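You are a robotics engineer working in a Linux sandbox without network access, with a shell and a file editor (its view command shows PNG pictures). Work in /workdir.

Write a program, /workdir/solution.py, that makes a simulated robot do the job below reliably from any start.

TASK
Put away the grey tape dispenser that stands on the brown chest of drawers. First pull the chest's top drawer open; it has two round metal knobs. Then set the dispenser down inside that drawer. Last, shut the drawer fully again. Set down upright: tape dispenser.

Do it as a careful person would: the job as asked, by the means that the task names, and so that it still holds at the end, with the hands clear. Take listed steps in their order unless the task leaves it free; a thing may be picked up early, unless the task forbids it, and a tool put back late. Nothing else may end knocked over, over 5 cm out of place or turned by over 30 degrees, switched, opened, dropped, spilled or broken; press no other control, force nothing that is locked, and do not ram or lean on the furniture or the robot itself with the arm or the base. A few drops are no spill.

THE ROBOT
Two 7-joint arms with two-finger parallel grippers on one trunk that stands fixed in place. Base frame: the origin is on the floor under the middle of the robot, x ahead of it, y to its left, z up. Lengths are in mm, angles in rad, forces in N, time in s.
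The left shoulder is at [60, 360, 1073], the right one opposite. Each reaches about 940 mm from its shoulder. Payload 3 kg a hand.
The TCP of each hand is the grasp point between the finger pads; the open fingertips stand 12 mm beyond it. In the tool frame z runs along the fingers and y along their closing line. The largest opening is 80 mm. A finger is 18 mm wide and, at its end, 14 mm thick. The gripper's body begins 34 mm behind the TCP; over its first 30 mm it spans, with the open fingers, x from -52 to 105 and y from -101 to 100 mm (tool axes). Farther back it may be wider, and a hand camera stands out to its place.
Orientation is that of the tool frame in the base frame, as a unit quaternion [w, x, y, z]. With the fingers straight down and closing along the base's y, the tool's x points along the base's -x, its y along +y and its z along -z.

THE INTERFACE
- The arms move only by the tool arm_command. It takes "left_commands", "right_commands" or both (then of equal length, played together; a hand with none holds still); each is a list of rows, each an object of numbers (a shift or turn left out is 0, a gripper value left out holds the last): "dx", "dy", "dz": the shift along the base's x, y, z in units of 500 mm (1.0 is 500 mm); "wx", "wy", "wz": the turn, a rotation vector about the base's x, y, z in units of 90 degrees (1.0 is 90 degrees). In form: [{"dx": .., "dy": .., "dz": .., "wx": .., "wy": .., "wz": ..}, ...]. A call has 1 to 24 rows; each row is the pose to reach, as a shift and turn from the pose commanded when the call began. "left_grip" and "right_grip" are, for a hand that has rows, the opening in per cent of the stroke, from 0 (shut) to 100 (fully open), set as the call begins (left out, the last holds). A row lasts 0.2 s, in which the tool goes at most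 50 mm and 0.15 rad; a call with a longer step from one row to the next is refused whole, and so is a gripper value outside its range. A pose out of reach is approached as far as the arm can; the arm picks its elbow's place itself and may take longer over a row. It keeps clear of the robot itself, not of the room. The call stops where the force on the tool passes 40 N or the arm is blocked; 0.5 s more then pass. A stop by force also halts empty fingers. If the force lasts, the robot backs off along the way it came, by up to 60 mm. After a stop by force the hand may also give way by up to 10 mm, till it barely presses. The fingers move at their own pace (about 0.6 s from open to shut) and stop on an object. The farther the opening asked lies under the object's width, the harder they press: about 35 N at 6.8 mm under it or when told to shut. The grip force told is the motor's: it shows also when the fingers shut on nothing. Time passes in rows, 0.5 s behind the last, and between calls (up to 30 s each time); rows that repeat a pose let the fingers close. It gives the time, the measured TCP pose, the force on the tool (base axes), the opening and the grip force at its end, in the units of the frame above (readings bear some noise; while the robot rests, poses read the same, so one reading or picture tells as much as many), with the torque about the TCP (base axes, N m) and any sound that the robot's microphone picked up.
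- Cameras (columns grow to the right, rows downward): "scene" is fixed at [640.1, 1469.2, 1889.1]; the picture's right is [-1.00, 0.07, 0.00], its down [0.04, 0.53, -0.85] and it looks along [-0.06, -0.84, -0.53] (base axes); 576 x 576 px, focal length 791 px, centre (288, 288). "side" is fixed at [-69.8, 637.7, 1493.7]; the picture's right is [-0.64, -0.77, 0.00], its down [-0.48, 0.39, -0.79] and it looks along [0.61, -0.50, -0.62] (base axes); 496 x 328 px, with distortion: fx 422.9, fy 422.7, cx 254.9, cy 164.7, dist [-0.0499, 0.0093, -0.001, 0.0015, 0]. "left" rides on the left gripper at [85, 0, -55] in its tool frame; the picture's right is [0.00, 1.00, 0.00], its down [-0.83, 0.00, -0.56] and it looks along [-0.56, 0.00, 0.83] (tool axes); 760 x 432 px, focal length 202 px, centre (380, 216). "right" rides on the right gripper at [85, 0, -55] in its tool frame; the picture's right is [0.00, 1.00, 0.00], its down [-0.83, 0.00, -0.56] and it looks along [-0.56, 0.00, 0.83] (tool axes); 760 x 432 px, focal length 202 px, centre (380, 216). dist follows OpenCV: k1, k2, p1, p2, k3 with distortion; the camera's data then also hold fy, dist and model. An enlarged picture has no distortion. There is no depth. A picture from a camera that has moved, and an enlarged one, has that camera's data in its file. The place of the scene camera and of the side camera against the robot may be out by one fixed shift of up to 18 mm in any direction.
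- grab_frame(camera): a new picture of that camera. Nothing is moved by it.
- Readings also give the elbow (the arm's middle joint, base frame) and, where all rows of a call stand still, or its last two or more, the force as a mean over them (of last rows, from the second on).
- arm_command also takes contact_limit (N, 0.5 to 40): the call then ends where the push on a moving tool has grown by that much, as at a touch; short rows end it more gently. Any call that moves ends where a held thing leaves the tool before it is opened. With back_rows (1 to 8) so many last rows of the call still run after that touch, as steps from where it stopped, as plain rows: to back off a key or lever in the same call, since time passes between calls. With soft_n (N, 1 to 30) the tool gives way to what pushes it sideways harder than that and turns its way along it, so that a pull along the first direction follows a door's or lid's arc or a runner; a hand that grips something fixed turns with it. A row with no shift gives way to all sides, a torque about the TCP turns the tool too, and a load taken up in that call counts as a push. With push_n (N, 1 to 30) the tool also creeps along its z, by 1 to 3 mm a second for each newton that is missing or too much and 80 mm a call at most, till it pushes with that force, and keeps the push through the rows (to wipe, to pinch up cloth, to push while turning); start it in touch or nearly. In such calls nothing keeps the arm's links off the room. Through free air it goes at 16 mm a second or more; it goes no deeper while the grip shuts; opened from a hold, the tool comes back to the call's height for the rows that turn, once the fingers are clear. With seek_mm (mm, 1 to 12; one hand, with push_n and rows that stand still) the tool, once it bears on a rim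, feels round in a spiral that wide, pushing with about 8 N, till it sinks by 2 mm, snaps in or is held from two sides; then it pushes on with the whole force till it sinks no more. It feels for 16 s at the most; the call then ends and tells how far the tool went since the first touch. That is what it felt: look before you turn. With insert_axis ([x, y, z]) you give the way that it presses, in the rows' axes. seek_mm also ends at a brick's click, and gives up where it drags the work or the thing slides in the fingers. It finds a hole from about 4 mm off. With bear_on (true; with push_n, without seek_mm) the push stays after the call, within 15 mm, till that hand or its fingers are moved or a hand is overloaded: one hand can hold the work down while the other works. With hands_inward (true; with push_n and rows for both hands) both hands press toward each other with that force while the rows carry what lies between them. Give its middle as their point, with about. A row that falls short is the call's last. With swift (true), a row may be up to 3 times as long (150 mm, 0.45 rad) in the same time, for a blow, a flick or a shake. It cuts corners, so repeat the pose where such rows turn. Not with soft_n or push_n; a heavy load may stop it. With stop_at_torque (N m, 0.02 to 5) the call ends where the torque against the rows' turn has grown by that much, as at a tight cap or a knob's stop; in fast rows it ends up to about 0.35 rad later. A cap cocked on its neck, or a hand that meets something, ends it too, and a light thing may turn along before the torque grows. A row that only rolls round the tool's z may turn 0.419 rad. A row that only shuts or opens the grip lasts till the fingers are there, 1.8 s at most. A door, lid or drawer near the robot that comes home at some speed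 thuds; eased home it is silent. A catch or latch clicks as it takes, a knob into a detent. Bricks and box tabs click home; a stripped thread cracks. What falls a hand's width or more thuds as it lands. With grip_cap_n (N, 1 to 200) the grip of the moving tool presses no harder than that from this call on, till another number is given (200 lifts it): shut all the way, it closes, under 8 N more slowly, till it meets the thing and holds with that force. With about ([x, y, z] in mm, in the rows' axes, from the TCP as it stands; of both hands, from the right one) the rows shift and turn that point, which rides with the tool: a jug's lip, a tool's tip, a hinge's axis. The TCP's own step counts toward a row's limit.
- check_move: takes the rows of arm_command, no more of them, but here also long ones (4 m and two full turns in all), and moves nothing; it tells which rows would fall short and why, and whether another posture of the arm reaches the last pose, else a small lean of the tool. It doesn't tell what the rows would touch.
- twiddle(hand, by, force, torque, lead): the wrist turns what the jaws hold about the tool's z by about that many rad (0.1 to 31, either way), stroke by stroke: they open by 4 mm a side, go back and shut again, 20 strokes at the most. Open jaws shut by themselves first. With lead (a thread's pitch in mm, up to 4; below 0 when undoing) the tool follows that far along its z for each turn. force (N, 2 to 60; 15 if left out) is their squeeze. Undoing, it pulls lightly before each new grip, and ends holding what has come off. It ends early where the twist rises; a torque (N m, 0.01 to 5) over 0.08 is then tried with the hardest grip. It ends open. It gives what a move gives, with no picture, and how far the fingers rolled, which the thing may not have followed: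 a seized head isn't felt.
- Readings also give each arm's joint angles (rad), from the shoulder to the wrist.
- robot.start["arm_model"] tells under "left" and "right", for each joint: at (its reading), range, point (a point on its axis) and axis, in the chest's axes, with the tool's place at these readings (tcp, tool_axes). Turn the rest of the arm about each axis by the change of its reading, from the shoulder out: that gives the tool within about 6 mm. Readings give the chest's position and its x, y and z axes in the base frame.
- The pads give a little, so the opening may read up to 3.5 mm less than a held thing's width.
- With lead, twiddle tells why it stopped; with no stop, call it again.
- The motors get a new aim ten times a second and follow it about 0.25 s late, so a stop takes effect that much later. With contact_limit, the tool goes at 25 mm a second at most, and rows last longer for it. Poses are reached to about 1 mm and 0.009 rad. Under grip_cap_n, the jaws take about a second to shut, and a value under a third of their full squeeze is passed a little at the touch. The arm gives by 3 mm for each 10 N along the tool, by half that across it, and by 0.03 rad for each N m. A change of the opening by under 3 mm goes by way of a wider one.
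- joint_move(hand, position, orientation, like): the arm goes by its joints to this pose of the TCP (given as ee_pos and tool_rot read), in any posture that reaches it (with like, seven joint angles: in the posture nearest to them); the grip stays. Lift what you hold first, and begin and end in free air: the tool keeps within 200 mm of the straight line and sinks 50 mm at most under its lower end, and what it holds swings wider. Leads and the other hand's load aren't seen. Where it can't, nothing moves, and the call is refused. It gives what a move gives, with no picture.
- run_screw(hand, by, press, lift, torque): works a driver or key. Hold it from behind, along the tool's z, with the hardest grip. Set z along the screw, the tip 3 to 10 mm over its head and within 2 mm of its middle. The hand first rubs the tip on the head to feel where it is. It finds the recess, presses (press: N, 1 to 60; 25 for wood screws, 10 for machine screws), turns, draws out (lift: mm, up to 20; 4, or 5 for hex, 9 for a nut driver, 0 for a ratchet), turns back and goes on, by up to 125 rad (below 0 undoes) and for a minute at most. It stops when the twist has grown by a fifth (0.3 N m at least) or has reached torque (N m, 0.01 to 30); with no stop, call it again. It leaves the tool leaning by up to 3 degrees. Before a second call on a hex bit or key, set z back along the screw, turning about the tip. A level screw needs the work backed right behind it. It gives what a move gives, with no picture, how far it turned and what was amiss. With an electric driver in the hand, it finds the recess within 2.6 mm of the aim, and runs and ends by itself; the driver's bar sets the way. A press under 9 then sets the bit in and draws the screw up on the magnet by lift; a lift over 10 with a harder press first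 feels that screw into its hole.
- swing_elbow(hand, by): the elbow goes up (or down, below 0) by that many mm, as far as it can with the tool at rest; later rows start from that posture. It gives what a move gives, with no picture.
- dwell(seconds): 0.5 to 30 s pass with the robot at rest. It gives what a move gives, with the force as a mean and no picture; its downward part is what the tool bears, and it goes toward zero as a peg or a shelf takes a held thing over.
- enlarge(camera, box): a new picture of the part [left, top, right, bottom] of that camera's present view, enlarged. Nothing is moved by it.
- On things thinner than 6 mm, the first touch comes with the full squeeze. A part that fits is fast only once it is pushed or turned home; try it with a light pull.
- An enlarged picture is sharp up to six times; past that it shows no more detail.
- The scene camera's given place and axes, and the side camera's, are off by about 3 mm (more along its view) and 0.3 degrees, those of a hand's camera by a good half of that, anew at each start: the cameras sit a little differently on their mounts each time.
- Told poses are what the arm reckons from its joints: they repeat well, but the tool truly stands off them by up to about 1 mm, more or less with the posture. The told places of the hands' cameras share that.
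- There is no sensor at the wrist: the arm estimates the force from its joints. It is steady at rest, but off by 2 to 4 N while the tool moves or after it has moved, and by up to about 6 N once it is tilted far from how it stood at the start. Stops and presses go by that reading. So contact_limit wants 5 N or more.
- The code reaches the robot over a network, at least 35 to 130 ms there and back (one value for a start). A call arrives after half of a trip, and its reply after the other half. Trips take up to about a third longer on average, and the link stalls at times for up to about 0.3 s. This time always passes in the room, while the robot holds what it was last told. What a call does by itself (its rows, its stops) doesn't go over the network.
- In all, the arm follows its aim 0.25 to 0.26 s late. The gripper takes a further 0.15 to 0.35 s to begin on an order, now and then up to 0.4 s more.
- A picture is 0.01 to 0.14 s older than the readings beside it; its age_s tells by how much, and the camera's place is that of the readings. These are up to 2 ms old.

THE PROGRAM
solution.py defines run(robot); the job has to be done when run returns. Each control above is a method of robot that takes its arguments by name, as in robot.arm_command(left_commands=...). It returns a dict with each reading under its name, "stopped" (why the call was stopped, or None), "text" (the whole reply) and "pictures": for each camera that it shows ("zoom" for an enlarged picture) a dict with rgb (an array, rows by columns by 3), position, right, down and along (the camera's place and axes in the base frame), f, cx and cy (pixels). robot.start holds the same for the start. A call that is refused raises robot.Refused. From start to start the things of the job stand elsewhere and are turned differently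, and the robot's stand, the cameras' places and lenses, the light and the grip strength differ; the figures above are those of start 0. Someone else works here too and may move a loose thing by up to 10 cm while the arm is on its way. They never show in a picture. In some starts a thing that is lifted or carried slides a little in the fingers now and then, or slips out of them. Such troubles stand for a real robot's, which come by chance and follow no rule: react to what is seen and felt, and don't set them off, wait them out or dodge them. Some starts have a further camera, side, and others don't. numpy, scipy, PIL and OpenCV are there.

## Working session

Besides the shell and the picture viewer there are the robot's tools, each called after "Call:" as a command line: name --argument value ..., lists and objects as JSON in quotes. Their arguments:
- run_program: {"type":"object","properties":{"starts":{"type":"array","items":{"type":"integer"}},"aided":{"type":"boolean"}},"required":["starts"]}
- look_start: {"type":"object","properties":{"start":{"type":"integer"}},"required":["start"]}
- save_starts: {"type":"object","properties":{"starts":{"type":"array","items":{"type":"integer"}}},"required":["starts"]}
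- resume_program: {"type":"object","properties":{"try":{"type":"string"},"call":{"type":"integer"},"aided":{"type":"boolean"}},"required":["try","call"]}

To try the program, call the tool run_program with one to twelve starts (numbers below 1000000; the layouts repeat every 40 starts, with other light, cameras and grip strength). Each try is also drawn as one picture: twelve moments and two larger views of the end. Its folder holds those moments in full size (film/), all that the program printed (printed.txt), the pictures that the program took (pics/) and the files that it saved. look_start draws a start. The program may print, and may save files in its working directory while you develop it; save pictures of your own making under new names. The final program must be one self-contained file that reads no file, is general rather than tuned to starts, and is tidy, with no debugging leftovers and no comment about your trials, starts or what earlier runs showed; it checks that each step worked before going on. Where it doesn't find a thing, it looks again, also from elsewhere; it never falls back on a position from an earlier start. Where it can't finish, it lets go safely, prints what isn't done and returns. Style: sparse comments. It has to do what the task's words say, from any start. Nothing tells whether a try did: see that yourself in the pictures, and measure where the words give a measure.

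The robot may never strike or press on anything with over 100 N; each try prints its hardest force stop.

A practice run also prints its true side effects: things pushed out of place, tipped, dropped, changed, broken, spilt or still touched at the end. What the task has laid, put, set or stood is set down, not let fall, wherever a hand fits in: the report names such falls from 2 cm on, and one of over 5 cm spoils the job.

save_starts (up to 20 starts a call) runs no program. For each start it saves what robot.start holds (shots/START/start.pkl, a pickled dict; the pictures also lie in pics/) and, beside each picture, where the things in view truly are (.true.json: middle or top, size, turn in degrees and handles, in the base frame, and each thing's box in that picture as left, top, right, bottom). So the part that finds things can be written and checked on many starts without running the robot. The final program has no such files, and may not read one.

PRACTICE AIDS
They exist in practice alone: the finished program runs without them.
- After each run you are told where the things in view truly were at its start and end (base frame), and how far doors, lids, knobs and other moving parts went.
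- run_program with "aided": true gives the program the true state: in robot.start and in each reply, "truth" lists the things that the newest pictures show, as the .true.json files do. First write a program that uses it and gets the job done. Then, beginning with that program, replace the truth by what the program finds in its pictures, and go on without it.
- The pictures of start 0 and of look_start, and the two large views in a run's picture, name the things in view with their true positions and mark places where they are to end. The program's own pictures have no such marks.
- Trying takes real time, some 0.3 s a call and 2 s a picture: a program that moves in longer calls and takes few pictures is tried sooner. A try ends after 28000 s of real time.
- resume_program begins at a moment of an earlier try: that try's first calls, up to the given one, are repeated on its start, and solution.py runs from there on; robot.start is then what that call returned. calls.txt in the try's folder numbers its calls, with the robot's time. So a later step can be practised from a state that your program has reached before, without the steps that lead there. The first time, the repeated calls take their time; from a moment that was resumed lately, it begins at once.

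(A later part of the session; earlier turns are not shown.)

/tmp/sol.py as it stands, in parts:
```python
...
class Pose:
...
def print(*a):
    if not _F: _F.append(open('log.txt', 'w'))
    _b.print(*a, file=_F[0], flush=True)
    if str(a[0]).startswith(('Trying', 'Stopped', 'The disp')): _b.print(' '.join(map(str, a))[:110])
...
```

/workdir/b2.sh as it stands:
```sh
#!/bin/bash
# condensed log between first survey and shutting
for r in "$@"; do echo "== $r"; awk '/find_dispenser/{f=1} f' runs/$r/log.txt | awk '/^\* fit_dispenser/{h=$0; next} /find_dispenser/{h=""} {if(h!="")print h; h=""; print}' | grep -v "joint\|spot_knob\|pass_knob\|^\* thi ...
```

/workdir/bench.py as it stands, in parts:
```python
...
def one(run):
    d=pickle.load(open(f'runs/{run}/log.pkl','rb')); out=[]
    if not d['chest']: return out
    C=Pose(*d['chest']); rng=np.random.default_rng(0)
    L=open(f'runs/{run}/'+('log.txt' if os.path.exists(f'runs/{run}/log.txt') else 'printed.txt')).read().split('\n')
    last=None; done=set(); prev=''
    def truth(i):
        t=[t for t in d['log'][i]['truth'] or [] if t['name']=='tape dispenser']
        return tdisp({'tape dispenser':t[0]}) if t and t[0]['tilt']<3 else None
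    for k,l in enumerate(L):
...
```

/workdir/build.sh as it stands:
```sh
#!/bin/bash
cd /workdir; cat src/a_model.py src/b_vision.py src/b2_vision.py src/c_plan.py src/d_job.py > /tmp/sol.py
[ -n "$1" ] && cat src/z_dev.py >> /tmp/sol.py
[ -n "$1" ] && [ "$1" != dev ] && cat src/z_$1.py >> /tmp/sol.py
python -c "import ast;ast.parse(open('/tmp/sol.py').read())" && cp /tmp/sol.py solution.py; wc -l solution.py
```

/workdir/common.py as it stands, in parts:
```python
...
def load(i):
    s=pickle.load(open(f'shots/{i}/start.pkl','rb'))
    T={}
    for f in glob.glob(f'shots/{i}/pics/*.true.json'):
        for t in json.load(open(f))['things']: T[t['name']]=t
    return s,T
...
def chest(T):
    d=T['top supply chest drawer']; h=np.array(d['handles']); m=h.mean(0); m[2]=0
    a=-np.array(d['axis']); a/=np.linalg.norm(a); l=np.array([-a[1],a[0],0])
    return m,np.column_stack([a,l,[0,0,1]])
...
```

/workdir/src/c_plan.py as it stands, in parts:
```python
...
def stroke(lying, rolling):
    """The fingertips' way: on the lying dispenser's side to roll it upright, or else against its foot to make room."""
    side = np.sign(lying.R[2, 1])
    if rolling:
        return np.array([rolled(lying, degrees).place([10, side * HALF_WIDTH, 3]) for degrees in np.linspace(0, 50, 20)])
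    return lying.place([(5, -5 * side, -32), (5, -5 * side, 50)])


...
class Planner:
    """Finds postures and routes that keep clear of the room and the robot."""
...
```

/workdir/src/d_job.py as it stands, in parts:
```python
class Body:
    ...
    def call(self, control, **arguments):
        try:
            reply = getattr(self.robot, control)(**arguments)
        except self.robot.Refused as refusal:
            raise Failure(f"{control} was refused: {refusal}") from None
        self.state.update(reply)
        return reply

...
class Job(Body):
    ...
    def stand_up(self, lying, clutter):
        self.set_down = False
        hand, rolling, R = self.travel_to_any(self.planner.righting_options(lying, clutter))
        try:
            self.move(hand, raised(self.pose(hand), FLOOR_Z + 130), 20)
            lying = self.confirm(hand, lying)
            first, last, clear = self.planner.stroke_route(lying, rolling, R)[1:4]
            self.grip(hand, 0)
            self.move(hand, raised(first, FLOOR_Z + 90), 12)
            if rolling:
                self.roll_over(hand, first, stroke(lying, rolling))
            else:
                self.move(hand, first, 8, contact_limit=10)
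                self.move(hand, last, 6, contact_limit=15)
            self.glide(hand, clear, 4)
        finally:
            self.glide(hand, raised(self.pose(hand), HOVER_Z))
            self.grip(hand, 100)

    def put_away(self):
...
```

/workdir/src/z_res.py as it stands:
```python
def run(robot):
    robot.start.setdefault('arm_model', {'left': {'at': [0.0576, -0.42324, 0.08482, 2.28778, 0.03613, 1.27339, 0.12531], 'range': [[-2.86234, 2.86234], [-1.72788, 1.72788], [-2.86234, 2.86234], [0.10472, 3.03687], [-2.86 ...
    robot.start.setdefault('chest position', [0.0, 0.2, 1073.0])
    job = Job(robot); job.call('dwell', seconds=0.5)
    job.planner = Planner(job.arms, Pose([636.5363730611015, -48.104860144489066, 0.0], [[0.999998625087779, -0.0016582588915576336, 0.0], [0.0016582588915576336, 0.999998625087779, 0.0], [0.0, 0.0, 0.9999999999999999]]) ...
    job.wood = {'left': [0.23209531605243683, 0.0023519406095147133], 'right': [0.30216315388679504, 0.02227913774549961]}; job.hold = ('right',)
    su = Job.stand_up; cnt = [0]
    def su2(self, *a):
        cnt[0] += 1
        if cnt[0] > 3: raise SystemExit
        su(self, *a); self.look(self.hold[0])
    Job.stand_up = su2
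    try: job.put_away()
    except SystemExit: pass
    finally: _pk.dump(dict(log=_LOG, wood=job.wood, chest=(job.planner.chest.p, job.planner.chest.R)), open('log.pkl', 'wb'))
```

```bash
cd /workdir && ./b2.sh 020_start8 | grep -v "grip'\|view#\|find_d" | head -52 | cut -c1-130
```

```text
== 020_start8
* righting_options (149, (12.51, left, [0.01, 0.02, 0.6, 2.05, 0.25, 1.26, -2.29], False, [[0.89, 0.34, -0.29], [0.33, -0.94, -0.1
  157.1 arm_c l [457.7  31.7 845.1] F [-0.6  0.6  3.1] op 79.9 T90    
* fit_dispenser (<[476.6   6.  744. ] 51.6>, 0.72) 0.1s
  163.9 arm_c l [458.   31.2 804.7] F [-0.8  0.5  3. ] op 0.0 T90    
  167.1 arm_c l [458.   31.1 750.9] F [0.7 1.5 2.7] op 0.0 T90  {'contact_limit': 10}  
  172.1 arm_c l [520.7 -17.4 751.1] F [-0.8  0.9  2.2] op 0.0 T90  {'contact_limit': 15} stopped in row 21 (left
  173.8 arm_c l [512.4 -12.8 761.5] F [0.  0.6 0.4] op 0.0 T90    
  177.6 arm_c l [ 512.1  -12.9 1060.4] F [ 1.6  2.7 -0.9] op 0.0 T90    
* righting_options (1147, (10.54, left, [-0.05, 0.22, 0.76, 1.89, -0.17, 1.1, 0.43], False, [[-0.94, 0.34, 0.0], [0.34, 0.94, -0.0
  212.4 arm_c l [532.2  -7.2 846. ] F [-1.7  0.1  1.9] op 79.7 T90    
* fit_dispenser (<[539.5 -35.  744. ] 13.4>, 0.65) 0.1s
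  218.8 arm_c l [536.5  -2.7 804.3] F [0.5 2.4 3.8] op 0.0 T90    
  222.0 arm_c l [537.7  -2.8 751.4] F [0.7 0.6 3.6] op 0.0 T90  {'contact_limit': 10}  
  226.4 arm_c l [552.9 -71.  751.6] F [0.2 0.7 2.5] op 0.0 T90  {'contact_limit': 15} stopped in row 19 (left
  230.4 arm_c l [ 552.2  -70.7 1059.1] F [-0.6  1.8 -0.5] op 0.0 T90    
Trying again: the left hand stayed 12 mm from its goal (stopped in row 19 (left
* righting_options (765, (2.32, right, [-0.33, 0.11, 0.83, 2.01, -0.09, 1.06, 0.54], True, [[-1.0, 0.0, 0.0], [0.0, 1.0, 0.0], [-0
  260.6 arm_c r [565.4 -99.4 844.9] F [-0.9 -1.4  0.3] op 79.9 T90    
* fit_dispenser (<[552.4 -98.5 744. ] 2.3>, 0.69) 0.1s
  267.3 arm_c r [ 562.5 -100.9  805.2] F [ 0.1 -0.3 -0.2] op 0.0 T90    
  270.2 arm_c r [ 562.9 -101.4  784.9] F [-1.3 -1.6 -0.6] op 0.0 T90  {'contact_limit': 7} stopped in row 12 (right
  270.9 arm_c r [ 562.9 -101.5  784.9] F [-2.  -2.2  3. ] op 0.0 T90    
  271.7 arm_c r [ 562.9 -101.5  784.9] F [-1.8 -1.9  2.6] op 0.0 T90    
  272.4 arm_c r [ 562.7 -100.6  785. ] F [-1.9 -4.3  5.3] op 0.0 T89    
  273.2 arm_c r [562.5 -97.5 785.8] F [-2.8 -4.8 10. ] op 0.0 T86    
  273.9 arm_c r [562.3 -95.2 786.2] F [-2.9 -3.3  7.9] op 0.0 T84    
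  274.7 arm_c r [562.3 -91.2 786.9] F [-3.1 -4.5 11.8] op 0.0 T80    
  275.4 arm_c r [561.9 -88.3 787.2] F [-3.5 -3.6 10.1] op 0.0 T77    
  276.2 arm_c r [561.9 -85.7 787.2] F [-2.5 -2.2  9. ] op 0.0 T75    
  276.9 arm_c r [561.6 -82.4 787.2] F [-2.9 -3.1 11.3] op 0.0 T72    
  277.7 arm_c r [561.6 -80.  787.1] F [-5.8 -1.7 10.7] op 0.0 T70    
  278.4 arm_c r [561.7 -77.2 786.8] F [-3.2 -0.7  9.7] op 0.0 T67    
  279.2 arm_c r [561.3 -73.6 786.5] F [-4.1 -0.5 10.4] op 0.0 T63    
  279.9 arm_c r [561.4 -70.8 785.6] F [-1.9  0.6  9.6] op 0.0 T61    
  280.7 arm_c r [561.1 -68.6 785.2] F [-4.9  1.4 10.8] op 0.0 T58    
  281.4 arm_c r [560.9 -66.  784.3] F [-3.8  1.9  9.2] op 0.0 T56    
  282.2 arm_c r [560.9 -63.5 783.6] F [-3.4  1.6 10.1] op 0.0 T53    
  283.0 arm_c r [561.  -60.9 782.7] F [-4.3  3.5  9.5] op 0.0 T51    
  283.7 arm_c r [560.7 -58.3 781.3] F [-2.8  4.2  9.1] op 0.0 T48    
  284.5 arm_c r [560.4 -55.8 779.9] F [-2.5  4.5  9.1] op 0.0 T45    
  285.2 arm_c r [560.6 -53.2 778.6] F [-4.7  6.1 10.7] op 0.0 T43    
  286.0 arm_c r [560.2 -51.8 777.7] F [-2.6  7.1 10.7] op 0.0 T41    
  289.1 arm_c r [560.1 -25.4 773. ] F [-0.4 -0.5 -0.3] op 0.0 T0    
  292.9 arm_c r [ 559.3  -24.9 1059.8] F [ 0.8 -1.  -1.5] op 0.0 T0    
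* carry_options (8, (1.80, left, Grip(lean=0, x=10, z=38, flipped=False, roll=0), <[ 535.2 -118.3  715. ] 0.1>, 45)) 6.8s
* fit_dispenser (<[553.6 -69.  715. ] 2.2>, 0.71) 0.0s
  324.2 arm_c l [561.6 -67.5 935.8] F [-0.9  1.1  1.8] op 79.9 T0    
  328.1 arm_c l [563.4 -68.7 811.9] F [1.6 1.8 3.1] op 79.9 T0    
* fit_dispenser (<[552.8 -67.8 715. ] 2.7>, 0.82) 0.1s
  331.4 arm_c l [563.1 -68.2 756.4] F [-0.3  2.7  2.9] op 79.9 T0  {'contact_limit': 10}  
  336.1 arm_c l [563.8 -66.8 800. ] F [ 0.6  1.5 -3.9] op 58.0 T0    
```

```bash
cd /workdir && sed -i 's/return lying.place(\[(5, -5 \* side, -32), (5, -5 \* side, 50)\])/return lying.place([(-5, -5 * side, -32), (-5, -5 * side, 55)])/' src/c_plan.py && sed -i 's/self.move(hand, last, 6, contact_limit=15)/self.glide(hand, last, 6, contact_limit=20)/' src/d_job.py && cat > mkres.py <<'E'
"""writes src/z_res.py: continue put_away from the end of these runs"""
import pickle,sys,re,numpy as np
J=lambda x: np.asarray(x).tolist(); S={}
for run in sys.argv[1:]:
    n=int(run.split('start')[1]); d=pickle.load(open(f'runs/{run}/log.pkl','rb')); st=pickle.load(open(f'shots/{n%40}/start.pkl','rb'))
    am={h:{k:J(v) for k,v in m.items()} for h,m in st['arm_model'].items() if isinstance(m,dict)}
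    last=open(f'runs/{run}/calls.txt').read().split('\n')[-2]; print(run,last)
    pull=[t for e in d['log'] for t in e['truth'] if t['name']=='top supply chest drawer']; pull=float(np.linalg.norm(np.array(pull[-1]['centre'])-pull[0]['centre']))
    S[float(last.split()[1])]=(am,J(st['chest position']),J(d['chest'][0]),J(d['chest'][1]),pull,{h:J(v) for h,v in d['wood'].items()})
open('src/z_res.py','w').write(f'''
_S = {S}
def run(robot):
    am, cp, p, R, pull, wood = _S[min(_S, key=lambda t: abs(t - robot.start['clock']))]
    robot.start.setdefault('arm_model', am); robot.start.setdefault('chest position', cp)
    job = Job(robot); job.call('dwell', seconds=0.5)
    job.planner = Planner(job.arms, Pose(p, R)); job.planner.pull = pull
    job.wood = wood; job.hold = ('right',)
    su = Job.stand_up; cnt = [0]
    def su2(self, *a):
        cnt[0] += 1
        if cnt[0] > 5: raise SystemExit
        su(self, *a)
    Job.stand_up = su2
    try: job.put_away()
    except (SystemExit, Failure): pass
    finally: _pk.dump(dict(log=_LOG, wood=job.wood, chest=(job.planner.chest.p, job.planner.chest.R)), open('log.pkl', 'wb'))
''')
E
python mkres.py 014_start6 014_start11 014_start12 014_start13 && ./build.sh res
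```

```text
014_start6 61 116.5 s arm_command
014_start11 56 101.9 s arm_command
014_start12 68 108.3 s arm_command
014_start13 72 133.0 s arm_command
1278 solution.py
```

Call:
resume_program --try "014_start6" --call 61 --aided true

```text
start 6: the program ran to its end; ended at 193 s after 37 calls; force stops 0; side effects: dispenser tipped; dispenser was dropped, not set down; tape dispenser was let fall 19 cm into its place; picture: runs/021_start6/film.png
truly, at the start (base frame, mm): top supply chest drawer middle [888.0, 110.0, 749.0], slid to 0.0 (shut 0.0, open 343.0); tape dispenser middle [834.0, 74.0, 916.0], turned -23.0 degrees; mug middle [747.0, 239.0, 927.0], turned -115.0 degrees
truly, at the end (base frame, mm): top supply chest drawer middle [675.0, -103.0, 749.0], slid to 300.2 (shut 0.0, open 343.0); tape dispenser middle [612.0, -79.0, 744.0], turned -19.0 degrees; top supply chest drawer inside top [718.0, -60.0, 715.0], turned -45.0 degrees; pencil middle [566.0, -137.0, 725.0], turned -38.0 degrees; pencil middle [567.0, -136.0, 719.0], turned -43.0 degrees; pencil middle [557.0, -142.0, 719.0], turned -45.0 degrees; marker pen middle [426.0, 20.0, 724.0], turned -41.0 degrees; mug middle [747.0, 239.0, 927.0], turned -115.0 degrees
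truly, parts that move: top supply chest drawer slides from 0 (shut) to 343 (open) mm: 0 at the start, 0 to 300.2 on the way, 300.2 at the end; hole punch lever turns from 0 (shut) to 16 (open) degrees: -0 at the start, -0 to -0 on the way, -0 at the end; second supply chest drawer slides from 0 (shut) to 343 (open) mm: 0 at the start, 0 to 0 on the way, 0 at the end
Trying again: there is no way to reach it
Trying again: there is no way to reach it
Trying again: there is no way to reach it
Trying again: there is no way to reach it
Trying again: there is no way to reach it
```

Call:
resume_program --try "014_start11" --call 56 --aided true

```text
start 11: the program crashed; ended at 131 s after 15 calls; force stops 0; side effects: dispenser tipped; dispenser was dropped, not set down; tape dispenser was let fall 21 cm into its place; picture: runs/022_start11/film.png
truly, at the start (base frame, mm): top supply chest drawer middle [755.0, -200.0, 749.0], slid to 0.0 (shut 0.0, open 343.0); tape dispenser middle [918.0, -134.0, 916.0], turned -178.0 degrees; mug middle [818.0, 120.0, 927.0], turned -160.0 degrees; folded cleaning cloth middle [827.0, -470.0, 890.0], turned -90.0 degrees
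truly, at the end (base frame, mm): top supply chest drawer middle [456.0, -200.0, 749.0], slid to 299.6 (shut 0.0, open 343.0); tape dispenser middle [459.0, -125.0, 744.0], turned 35.0 degrees; top supply chest drawer inside top [516.0, -200.0, 715.0], turned -90.0 degrees; pencil middle [362.0, -145.0, 726.0], turned -92.0 degrees; pencil middle [362.0, -146.0, 719.0], turned -92.0 degrees; pencil middle [346.0, -144.0, 719.0], turned -92.0 degrees; marker pen middle [366.0, 62.0, 724.0], turned -86.0 degrees
truly, parts that move: top supply chest drawer slides from 0 (shut) to 343 (open) mm: 0 at the start, 0 to 299.6 on the way, 299.6 at the end; hole punch lever turns from 0 (shut) to 16 (open) degrees: -0 at the start, -0 to -0 on the way, -0 at the end; second supply chest drawer slides from 0 (shut) to 343 (open) mm: 0 at the start, 0 to 0 on the way, 0 at the end
Traceback (most recent call last):
  File "solution.py", line 1276, in run
    try: job.put_away()
         ~~~~~~~~~~~~^^
  File "solution.py", line 1167, in put_away
    self.stand_up(dispenser, clutter)
    ~~~~~~~~~~~~~^^^^^^^^^^^^^^^^^^^^
  File "solution.py", line 1274, in su2
    su(self, *a)
    ~~^^^^^^^^^^
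  File "solution.py", line 1148, in stand_up
    lying = self.confirm(hand, lying)
  File "solution.py", line 1070, in confirm
    seen, fit = fit_dispenser([self.look(hand)], [dispenser])
                               ~~~~~~~~~^^^^^^
  File "solution.py", line 934, in look
    view.classify(*self.wood[hand], self.planner.chest)
    ~~~~~~~~~~~~~^^^^^^^^^^^^^^^^^^^^^^^^^^^^^^^^^^^^^^
  File "solution.py", line 228, in classify
    fill(self.top, self.project(points[(points - self.origin) @ self.axes[2] > 20]), 1)
    ~~~~^^^^^^^^^^^^^^^^^^^^^^^^^^^^^^^^^^^^^^^^^^^^^^^^^^^^^^^^^^^^^^^^^^^^^^^^^^^^^^^
  File "solution.py", line 193, in fill
    cv2.fillConvexPoly(image, outline, value, shift=4)
    ~~~~~~~~~~~~~~~~~~^^^^^^^^^^^^^^^^^^^^^^^^^^^^^^^^
cv2.error: OpenCV(4.12.0) /io/opencv/modules/imgproc/src/drawing.cpp:2404: error: (-215:Assertion failed) points.checkVector(2, CV_32S) >= 0 in function 'fillConvexPoly'
```

Call:
resume_program --try "014_start12" --call 68 --aided true

```text
start 12: the program ran to its end; ended at 178 s after 37 calls; force stops 1, the hardest at 40 N; side effects: dispenser tipped; dispenser was dropped, not set down; picture: runs/023_start12/film.png
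truly, at the start (base frame, mm): top supply chest drawer middle [958.0, 39.0, 749.0], slid to 0.0 (shut 0.0, open 343.0); tape dispenser middle [836.0, 35.0, 916.0], turned -133.0 degrees; mug middle [775.0, 211.0, 927.0], turned -115.0 degrees; hole punch lever middle [989.0, 241.0, 938.0], turned to -0.0 degrees (shut 0.0, open 16.0); hole punch middle [982.0, 249.0, 899.0], turned 45.0 degrees
truly, at the end (base frame, mm): top supply chest drawer middle [749.0, -171.0, 749.0], slid to 296.6 (shut 0.0, open 343.0); tape dispenser middle [603.0, -73.0, 749.0], turned -6.0 degrees; top supply chest drawer inside top [791.0, -128.0, 715.0], turned -45.0 degrees; marker pen middle [489.0, -56.0, 724.0], turned -48.0 degrees; pencil middle [643.0, -199.0, 726.0], turned -47.0 degrees; pencil middle [644.0, -199.0, 719.0], turned -47.0 degrees; pencil middle [631.0, -208.0, 719.0], turned -48.0 degrees; mug middle [775.0, 211.0, 927.0], turned -115.0 degrees
truly, parts that move: top supply chest drawer slides from 0 (shut) to 343 (open) mm: 0 at the start, 0 to 296.7 on the way, 296.6 at the end; hole punch lever turns from 0 (shut) to 16 (open) degrees: -0 at the start, -0 to -0 on the way, -0 at the end; second supply chest drawer slides from 0 (shut) to 343 (open) mm: 0 at the start, 0 to 0 on the way, 0 at the end
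Trying again: there is no way to reach it
Trying again: there is no way to reach it
Trying again: there is no way to reach it
Trying again: there is no way to reach it
Trying again: there is no way to reach it
```

Call:
resume_program --try "014_start13" --call 72 --aided true

```text
start 13: the program ran to its end; ended at 192 s after 37 calls; force stops 0; side effects: dispenser tipped; dispenser was dropped, not set down; tape dispenser was let fall 21 cm into its place; picture: runs/024_start13/film.png
truly, at the start (base frame, mm): top supply chest drawer middle [923.0, 4.0, 749.0], slid to 0.0 (shut 0.0, open 343.0); tape dispenser middle [907.0, -13.0, 916.0], turned -160.0 degrees; mug middle [711.0, 204.0, 927.0], turned -115.0 degrees
truly, at the end (base frame, mm): top supply chest drawer middle [711.0, -208.0, 749.0], slid to 299.8 (shut 0.0, open 343.0); tape dispenser middle [506.0, -62.0, 744.0], turned -32.0 degrees; top supply chest drawer inside top [754.0, -165.0, 715.0], turned -45.0 degrees; mug middle [711.0, 204.0, 927.0], turned -115.0 degrees; marker pen middle [439.0, -90.0, 725.0], turned -45.0 degrees; pencil middle [606.0, -236.0, 726.0], turned -47.0 degrees; pencil middle [606.0, -236.0, 719.0], turned -47.0 degrees; pencil middle [594.0, -246.0, 719.0], turned -47.0 degrees
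truly, parts that move: top supply chest drawer slides from 0 (shut) to 343 (open) mm: 0 at the start, 0 to 300.2 on the way, 299.8 at the end; hole punch lever turns from 0 (shut) to 16 (open) degrees: -0 at the start, -0 to -0 on the way, -0 at the end; second supply chest drawer slides from 0 (shut) to 343 (open) mm: 0 at the start, 0 to 0 on the way, 0 at the end
Trying again: there is no way to reach it
Trying again: there is no way to reach it
Trying again: there is no way to reach it
Trying again: there is no way to reach it
Trying again: there is no way to reach it
```

```bash
cd /workdir && ls && wc -l src/*.py && cat build.sh && cat src/a_model.py
```

```text
b2.sh
bench.py
brief.sh
build.sh
col1.py
common.py
kin0.py
lib0.py
mkres.py
mont.py
pics
runs
shots
solution.py
src
start0
study1.py
study2.py
study3.py
summ.py
t1.py
t2.py
t3.py
t4.py
t5.py
t6.py
t7.py
t8.py
t9.py
tfit.py
tgain.py
th.py
tlie.py
tlie2.py
tlie3.py
tov.py
tov2.py
tshow.py
tth.py
tv.py
  184 src/a_model.py
  234 src/b2_vision.py
  135 src/b_vision.py
  280 src/c_plan.py
  359 src/d_job.py
   69 src/z_dev.py
   37 src/z_drop.py
   17 src/z_exp.py
   17 src/z_res.py
 1332 total
#!/bin/bash
cd /workdir; cat src/a_model.py src/b_vision.py src/b2_vision.py src/c_plan.py src/d_job.py > /tmp/sol.py
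[ -n "$1" ] && cat src/z_dev.py >> /tmp/sol.py
[ -n "$1" ] && [ "$1" != dev ] && cat src/z_$1.py >> /tmp/sol.py
python -c "import ast;ast.parse(open('/tmp/sol.py').read())" && cp /tmp/sol.py solution.py; wc -l solution.py
"""Put the tape dispenser away in the chest's top drawer and shut the drawer again."""
import copy
import itertools
from collections import Counter
from typing import NamedTuple

import cv2
import numpy as np
from scipy import ndimage, optimize
from scipy.spatial.transform import Rotation

UP = np.array([0.0, 0.0, 1.0])
HANDS = ("left", "right")

# The chest, in its own frame: x into it from the knobs' rims, y to the left, z from the floor.
TOP_Z, TOP_FRONT, TOP_BACK, TOP_HALF = 880.0, 13.0, 459.0, 398.0
KNOB_Y, KNOB_Z, KNOB_RADIUS, KNOB_DEPTH = 201.0, 769.0, 17.3, 6.5
FACE_X, FRONT_TOP, BEVEL = 23.0, 855.0, 4.0
INSIDE_X, INSIDE_HALF, FLOOR_Z = 58.0, 335.0, 715.0
PULLS, TALLEST, HOVER_Z = (300.0, 280.0, 260.0, 240.0), 110.0, 1060.0

# The dispenser, in its own frame: x from the cutter to the roll, z up from its foot.
HALF_LENGTH, HALF_WIDTH = 75.0, 29.0
WALL = np.array([(-75, 0), (75, 0), (75, 18), (69, 30), (55, 39), (33, 50), (0, 36), (-36, 30),
                 (-50, 36), (-60, 54), (-75, 54)], float)
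ROLL_AT, ROLL_RADIUS, TAPE_HALF, CUTTER = np.array([26.5, 39.0]), 32.5, 9.5, np.array([-66.0, 56.0])

# Mug, hole punch and cloth, by the shade they show in, as boxes in their own frames.
THINGS = {"pale": [((-x, -y, 0), (x, y, 95)) for x, y in ((39, 12), (33, 23), (23, 33), (12, 39))]
          + [((x0, -6, z0), (x1, 6, z1)) for x0, x1, z0, z1 in ((39, 68, 73, 82), (67, 77, 45, 76), (56, 68, 33, 45), (39, 56, 22, 33))],
          "dark": [((-57, -52, 0), (57, 52, 18)), ((-52, 15, 18), (52, 48, 44)), ((-52, -15, 48), (52, 15, 63)),
                   ((-52, -42, 64), (52, -15, 78))],
          "green": [((-81, -84, 0), (81, 84, 21))]}

# The walls behind and beside it and the shelf, as boxes in the same frame.
SURROUNDINGS = (((440, -3000, 0), (900, 3000, 3000)), ((-3000, -1500, 0), (900, -1070, 3000)),
                ((-1500, -1500, 0), (-470, -650, 3000)))

PAD, FINGERTIP, GIVE, GOOD_FIT = 3.0, 12.0, 0.3, 0.42
BEAM = ((-220, -510, 680), (156, 510, 740))
IDLE_HAND = np.array([(0, 0, -60, 125), (0, 0, -190, 70)], float)
CAMERA_AT = np.array([85.0, 0.0, -55.0])


class Failure(Exception):
    pass


def unit(v):
    return v / np.linalg.norm(v, axis=-1, keepdims=True)


def turn(axis, degrees):
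    return Rotation.from_rotvec(np.radians(degrees) * np.asarray(axis, float)).as_matrix()


def rotvec(matrix):
    return Rotation.from_matrix(matrix).as_rotvec()


class Pose:
    def __init__(self, p, R):
        self.p, self.R = np.array(p, float), np.array(R, float)

    def __matmul__(self, other):
        return Pose(self.p + self.R @ other.p, self.R @ other.R)

    def __add__(self, shift):
        return Pose(self.p + shift, self.R)

    def inverse(self):
        return Pose(-self.R.T @ self.p, self.R.T)

    def place(self, points):
        return np.asarray(points, float) @ self.R.T + self.p

    def local(self, points):
        return (np.asarray(points, float) - self.p) @ self.R

    def back(self, mm):
        return self + -mm * self.R[:, 2]

    def toward(self, other, part):
        R = Rotation.from_rotvec(part * rotvec(other.R @ self.R.T)).as_matrix() @ self.R
        return Pose(self.p + part * (other.p - self.p), R)

    def gap(self, other):
        return np.linalg.norm([other.p - self.p, rotvec(other.R @ self.R.T)], axis=1)

    @property
    def heading(self):
        return np.degrees(np.arctan2(self.R[1, 0], self.R[0, 0]))


def leaning(degrees, camera_ahead=False):
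    """Tool axes with the fingers pointing down and so far toward +x, closing along y."""
    return turn([0, 1, 0], 180 - degrees) @ turn(UP, 180 * camera_ahead)


def hand_spheres(opening):
    spheres = [(0, y, z, r) for y in np.linspace(-82, 82, 9) for z, r in ((-54, 21), (-92, 28))]
    spheres += [(-50, y, z, 5) for y in (-14, 14) for z in (-50, -80)]
    spheres += [(94, 0, -67, 20), (60, 0, -85, 12), (0, 60, -130, 34), (0, -60, -130, 34)]
    spheres += [(0, 0, z, 46) for z in (-140, -175, -210, -250)]
    spheres += [(0, s * (opening / 2 + y), z, r) for s in (-1, 1) for y, z, r in ((6, 3, 10), (15, -22, 12))]
    return np.array(spheres, float)


class Arm:
    """Kinematics of one arm, for many postures at once."""

    def __init__(self, start, hand):
        model, origin = start["arm_model"][hand], np.array(start["chest position"])
        self.side = 1 if hand == "left" else -1
        self.at = np.array(model["at"])
        self.low, self.high = np.array(model["range"]).T
        self.point, self.axis = np.array(model["point"]) + origin, unit(np.array(model["axis"]))
        self.cross = [np.cross(np.eye(3), a) for a in self.axis]
        self.tcp = np.array(model["tcp"]) + origin
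        self.tool = Rotation.from_matrix(np.array(model["tool_axes"]).T).as_matrix()
        self.shoulder = self.point[0]

    def forward(self, q):
        R, t, points, axes = np.tile(np.eye(3), (len(q), 1, 1)), np.zeros((len(q), 3)), [], []
        for j, K in enumerate(self.cross):
            points.append(R @ self.point[j] + t)
            axes.append(R @ self.axis[j])
            d = (q[:, j] - self.at[j])[:, None, None]
            R = R @ (np.eye(3) + np.sin(d) * K + (1 - np.cos(d)) * (K @ K))
            t = points[-1] - R @ self.point[j]
        return R @ self.tcp + t, R @ self.tool, np.stack(points, 1), np.stack(axes, 1)

    def solve(self, q, p, R, rounds):
        for left in range(rounds, -1, -1):
            p0, R0, points, axes = self.forward(q)
            error = np.hstack([(p - p0) / 300, rotvec(R @ R0.transpose(0, 2, 1))])
            size = np.linalg.norm(error, axis=1)
            if not left:
                return q, size
            J = np.concatenate([np.cross(axes, p0[:, None] - points) / 300, axes], 2)
            error *= np.minimum(1, 0.4 / (size + 1e-9))[:, None]
            step = J @ np.linalg.solve(J.transpose(0, 2, 1) @ J + 1e-3 * np.eye(6), error[..., None])
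            q = np.clip(q + step[..., 0], self.low, self.high)

    def postures(self, poses, swings=(0.0,)):
        """Postures that reach the poses, and for each the index of its pose."""
        seeds = np.array([(-0.7 * s, 0.4, s, 1.7, roll, 1.0, spin) for s in swings
                          for roll in (-1.6, 0, 1.6) for spin in (-2.4, -0.8, 0.8)])
        index = np.repeat(np.arange(len(poses)), len(seeds))
        p, R = np.array([t.p for t in poses])[index], np.array([t.R for t in poses])[index]
        q, reach = np.tile(seeds, (len(poses), 1)), p - 207 * R[:, :, 2] - self.shoulder
        q[:, 0] -= self.side * np.arctan2(reach[:, 1], reach[:, 0])
        q, error = self.solve(q, p, R, 25)
        good = (error < 3e-3) & (self.slack(q) > 0)
        q, index = q[good], index[good]
        _, first = np.unique(np.column_stack([index, np.round(q / 0.3)]), axis=0, return_index=True)
        return q[first], index[first]

    def slack(self, q):
        """Room, in rad, to the joints' ends, a stretched elbow and a straight wrist."""
        ends = np.minimum(q - self.low, self.high - q).min(1) - 0.08
        return np.minimum.reduce([ends, (q[:, 3] - 0.72) * 0.7, np.abs(q[:, 5]) - 0.2])

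    def spheres(self, q, tool_spheres):
        """Centres and radii of the tool's spheres, then of the wrist's, forearm's and elbow's."""
        p, R, points, axes = self.forward(q)
        wrist, elbow, inward = points[:, 5], points[:, 3], -self.side * axes[:, 5]
        forearm = axes[:, 4] * np.sum(axes[:, 4] * (elbow - wrist), 1, keepdims=True)
        links = [(wrist - 15 * inward, 55), (wrist + 75 * inward, 52), (wrist + 0.3 * forearm + 65 * inward, 45),
                 (wrist + 0.55 * forearm, 62), (wrist + 0.8 * forearm, 62), (elbow + 45 * axes[:, 3], 68),
                 (elbow - 45 * axes[:, 3], 68), (points[:, 2] + 0.35 * (points[:, 1] - points[:, 2]), 68)]
        tool = p[:, None] + tool_spheres[:, :3] @ R.transpose(0, 2, 1)
        centres = np.concatenate([tool, np.stack([c for c, _ in links], 1)], 1)
        return centres, np.append(tool_spheres[:, 3], [r for _, r in links])


def box_distance(points, low, high):
    d = np.maximum(np.array(low) - points, points - np.array(high))
    return np.linalg.norm(np.maximum(d, 0), axis=-1) + np.minimum(d.max(-1), 0)


def post_distance(points, x, y, radius, top):
    side, over = np.hypot(points[..., 0] - x, points[..., 1] - y) - radius, points[..., 2] - top
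    return np.hypot(np.maximum(side, 0), np.maximum(over, 0)) + np.minimum(np.maximum(side, over), 0)
```

```bash
cd /workdir && cat src/b_vision.py
```

```text
def corners(low, high):
    return np.array(list(itertools.product(*zip(low, high))), float)


def fill(image, pixels, value):
    outline = cv2.convexHull(np.clip(pixels * 16, -1e6, 1e6).astype(np.int32))
    cv2.fillConvexPoly(image, outline, value, shift=4)


def ramp(values, low, high):
    return np.clip((values - low) / (high - low), 0, 1)


def grid(*axes):
    return np.stack(np.meshgrid(*axes, indexing="ij"), -1)


class View:
    """A hand camera's picture, with the hand's own parts marked as unseen."""

    def __init__(self, picture, tool, opening):
        self.origin = np.array(picture["position"], float)
        self.axes = np.array([picture[k] for k in ("right", "down", "along")], float)
        self.f, self.centre = picture["f"], np.array([picture["cx"], picture["cy"]]) - 0.5
        self.log = np.log(cv2.GaussianBlur(picture["rgb"].astype("f4"), (0, 0), max(0.8, self.f / 500)) + 6)
        self.red = self.log[..., 0] - self.log[..., 1]
        self.yellow = self.log[..., 1] - self.log[..., 2] - 0.6 * self.red
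        self.seen = np.ones(self.red.shape, "f4")
        parts = [corners((-35, -105, -75), (19, 105, -34))]
        for side in (-1, 1):
            inner = side * (opening / 2 - 2)
            tip, knuckle, root = (corners((-x, inner + side * y0, z0), (x, inner + side * y1, z1))
                                  for x, y0, y1, z0, z1 in ((11, 0, 18, -8, 14), (12, 0, 18, -8, -6), (13, 7, 33, -35, -24)))
            parts += [tip, np.vstack([knuckle, root])]
        for part in parts:
            fill(self.seen, self.project(tool.place(part)), 0)

    def classify(self, red, yellow, chest):
        """Rates each pixel as wood, tape and green, given the colour of the chest's top."""
        points = chest.place(top_points(8, 0))
        self.top = np.zeros_like(self.seen)
        fill(self.top, self.project(points[(points - self.origin) @ self.axes[2] > 20]), 1)
        self.green = self.seen * ramp(red - self.red, 0.40, 0.52)
        self.tape = self.seen * ramp(self.yellow - yellow, 0.10, 0.20) * ramp(self.red - red, -0.32, -0.27)
        self.tape *= 1 - cv2.dilate(self.green, np.ones((5, 5)))
        self.wood = self.seen * ramp(self.red - red, -0.14, -0.07) * (1 - self.tape)

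    def project(self, points):
        inside = (points - self.origin) @ self.axes.T
        return self.centre + self.f * inside[..., :2] / np.maximum(inside[..., 2:], 1e-3)

    def sample(self, image, points):
        """The image's values at these points of the room; 0 outside the picture."""
        pixels = np.clip(self.project(points), -9, 9999).astype("f4")
        values = cv2.remap(image, pixels.reshape(-1, pixels.shape[-2], 2), None, cv2.INTER_LINEAR)
        return values.reshape(pixels.shape[:-1] + image.shape[2:])

    def sees(self, points):
        return self.sample(self.seen, points) > 0.99


def contrast(steps):
    square = np.sum(steps ** 2, -1)
    return square / (square + 0.2 ** 2)


def rough_chest(views):
    """The place where a rectangle of the top's size is best outlined, its front toward the robot."""
    cell, centre, span = 6.0, np.array([650.0, 0.0, TOP_Z]), 165
    line = np.arange(-span, span + 1) * cell
    points = centre + grid(line, line, [0])[:, :, 0]
    field = np.zeros(points.shape[:2] + (2,), "f4")
    for view in views:
        flat = cv2.GaussianBlur(view.sample(view.log, points), (0, 0), 1.0)
        dx, dy = np.gradient(3 * flat, axis=(0, 1))
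        doubled = np.dstack([np.sum(dx * dx - dy * dy, -1), np.sum(2 * dx * dy, -1)])
        weight = ndimage.binary_erosion(view.sees(points), iterations=3)
        field += doubled * (weight / (np.sum(dx * dx + dy * dy, -1) + 0.2 ** 2))[..., None]
    deep, wide = round((TOP_BACK - TOP_FRONT) / cell / 2), round(TOP_HALF / cell)
    best = (-np.inf, None)
    for heading in np.arange(-90, 90, 1.5):
        twice = np.radians(2 * heading)
        across = np.float32(field @ [np.cos(twice), np.sin(twice)])
        across = cv2.warpAffine(across, cv2.getRotationMatrix2D((span, span), -heading, 1), across.shape)
        long_sides, ends = cv2.blur(across, (2 * wide, 1)), -cv2.blur(across, (1, 2 * deep))
        score = sum(np.sqrt(np.maximum(np.roll(edge, sign * reach, axis), 0)) for sign in (-1, 1)
                    for edge, reach, axis in ((long_sides, deep, 0), (ends, wide, 1)))
        at = np.unravel_index(score.argmax(), score.shape)
        if score[at] > best[0]:
            R = turn(UP, heading)
            middle = centre + R @ [line[at[0]], line[at[1]], -TOP_Z]
            R = R if middle @ R[:, 0] > 0 else R @ turn(UP, 180)
            best = (score[at], Pose(middle - R[:, 0] * (TOP_FRONT + TOP_BACK) / 2, R))
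    return best[1]


def edge_support(views, chest, reach):
    """For each side of the top, how plainly the pictures show an edge along it."""
    rim = np.array([(TOP_FRONT, -TOP_HALF), (TOP_BACK, -TOP_HALF), (TOP_BACK, TOP_HALF), (TOP_FRONT, TOP_HALF)])
    rim, along = np.column_stack([rim, [TOP_Z] * 4]), np.linspace(0.03, 0.97, 60)[:, None]
    sides = np.roll(rim, -1, 0) - rim
    outward = unit(np.cross(sides, UP)) @ chest.R.T
    points = chest.place(rim[:, None] + along * sides[:, None])
    total, count = np.zeros(4), np.full(4, 20.0)
    for view in views:
        facing = np.sum((view.origin - points[:, 0]) * outward, 1) > 0
        outline = points - (facing * BEVEL)[:, None, None] * UP
        sight = outline - view.origin
        step = unit(np.cross(sight, (sides @ chest.R.T)[:, None])) * (sight @ view.axes[2])[..., None] * reach / view.f
        seen = view.sees(outline + 2 * step) & view.sees(outline - 2 * step)
        total += np.sum(seen * contrast(view.sample(view.log, outline + step) - view.sample(view.log, outline - step)), 1)
        count += seen.sum(1)
    return total / count


def nudged(pose, x):
    return Pose(pose.p + turn(UP, pose.heading) @ [x[0], x[1], 0], turn(UP, x[2]) @ pose.R)


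def climb(score, steps):
    """The offsets, searched for in steps of about this size, at which the score is highest."""
    simplex = np.vstack([np.zeros(len(steps)), np.eye(len(steps))])
    found = optimize.minimize(lambda x: -score(x * steps), simplex[0], method="Nelder-Mead",
                              options=dict(initial_simplex=simplex, xatol=0.03, fatol=np.inf))
    return found.x * steps


def find_chest(views):
    chest = rough_chest(views)
    for reach in (3, 1.5):
        chest = nudged(chest, climb(lambda x: edge_support(views, nudged(chest, x), reach).sum(),
                                    reach * np.array([1, 1, 0.15])))
    return chest, edge_support(views, chest, 2)
```

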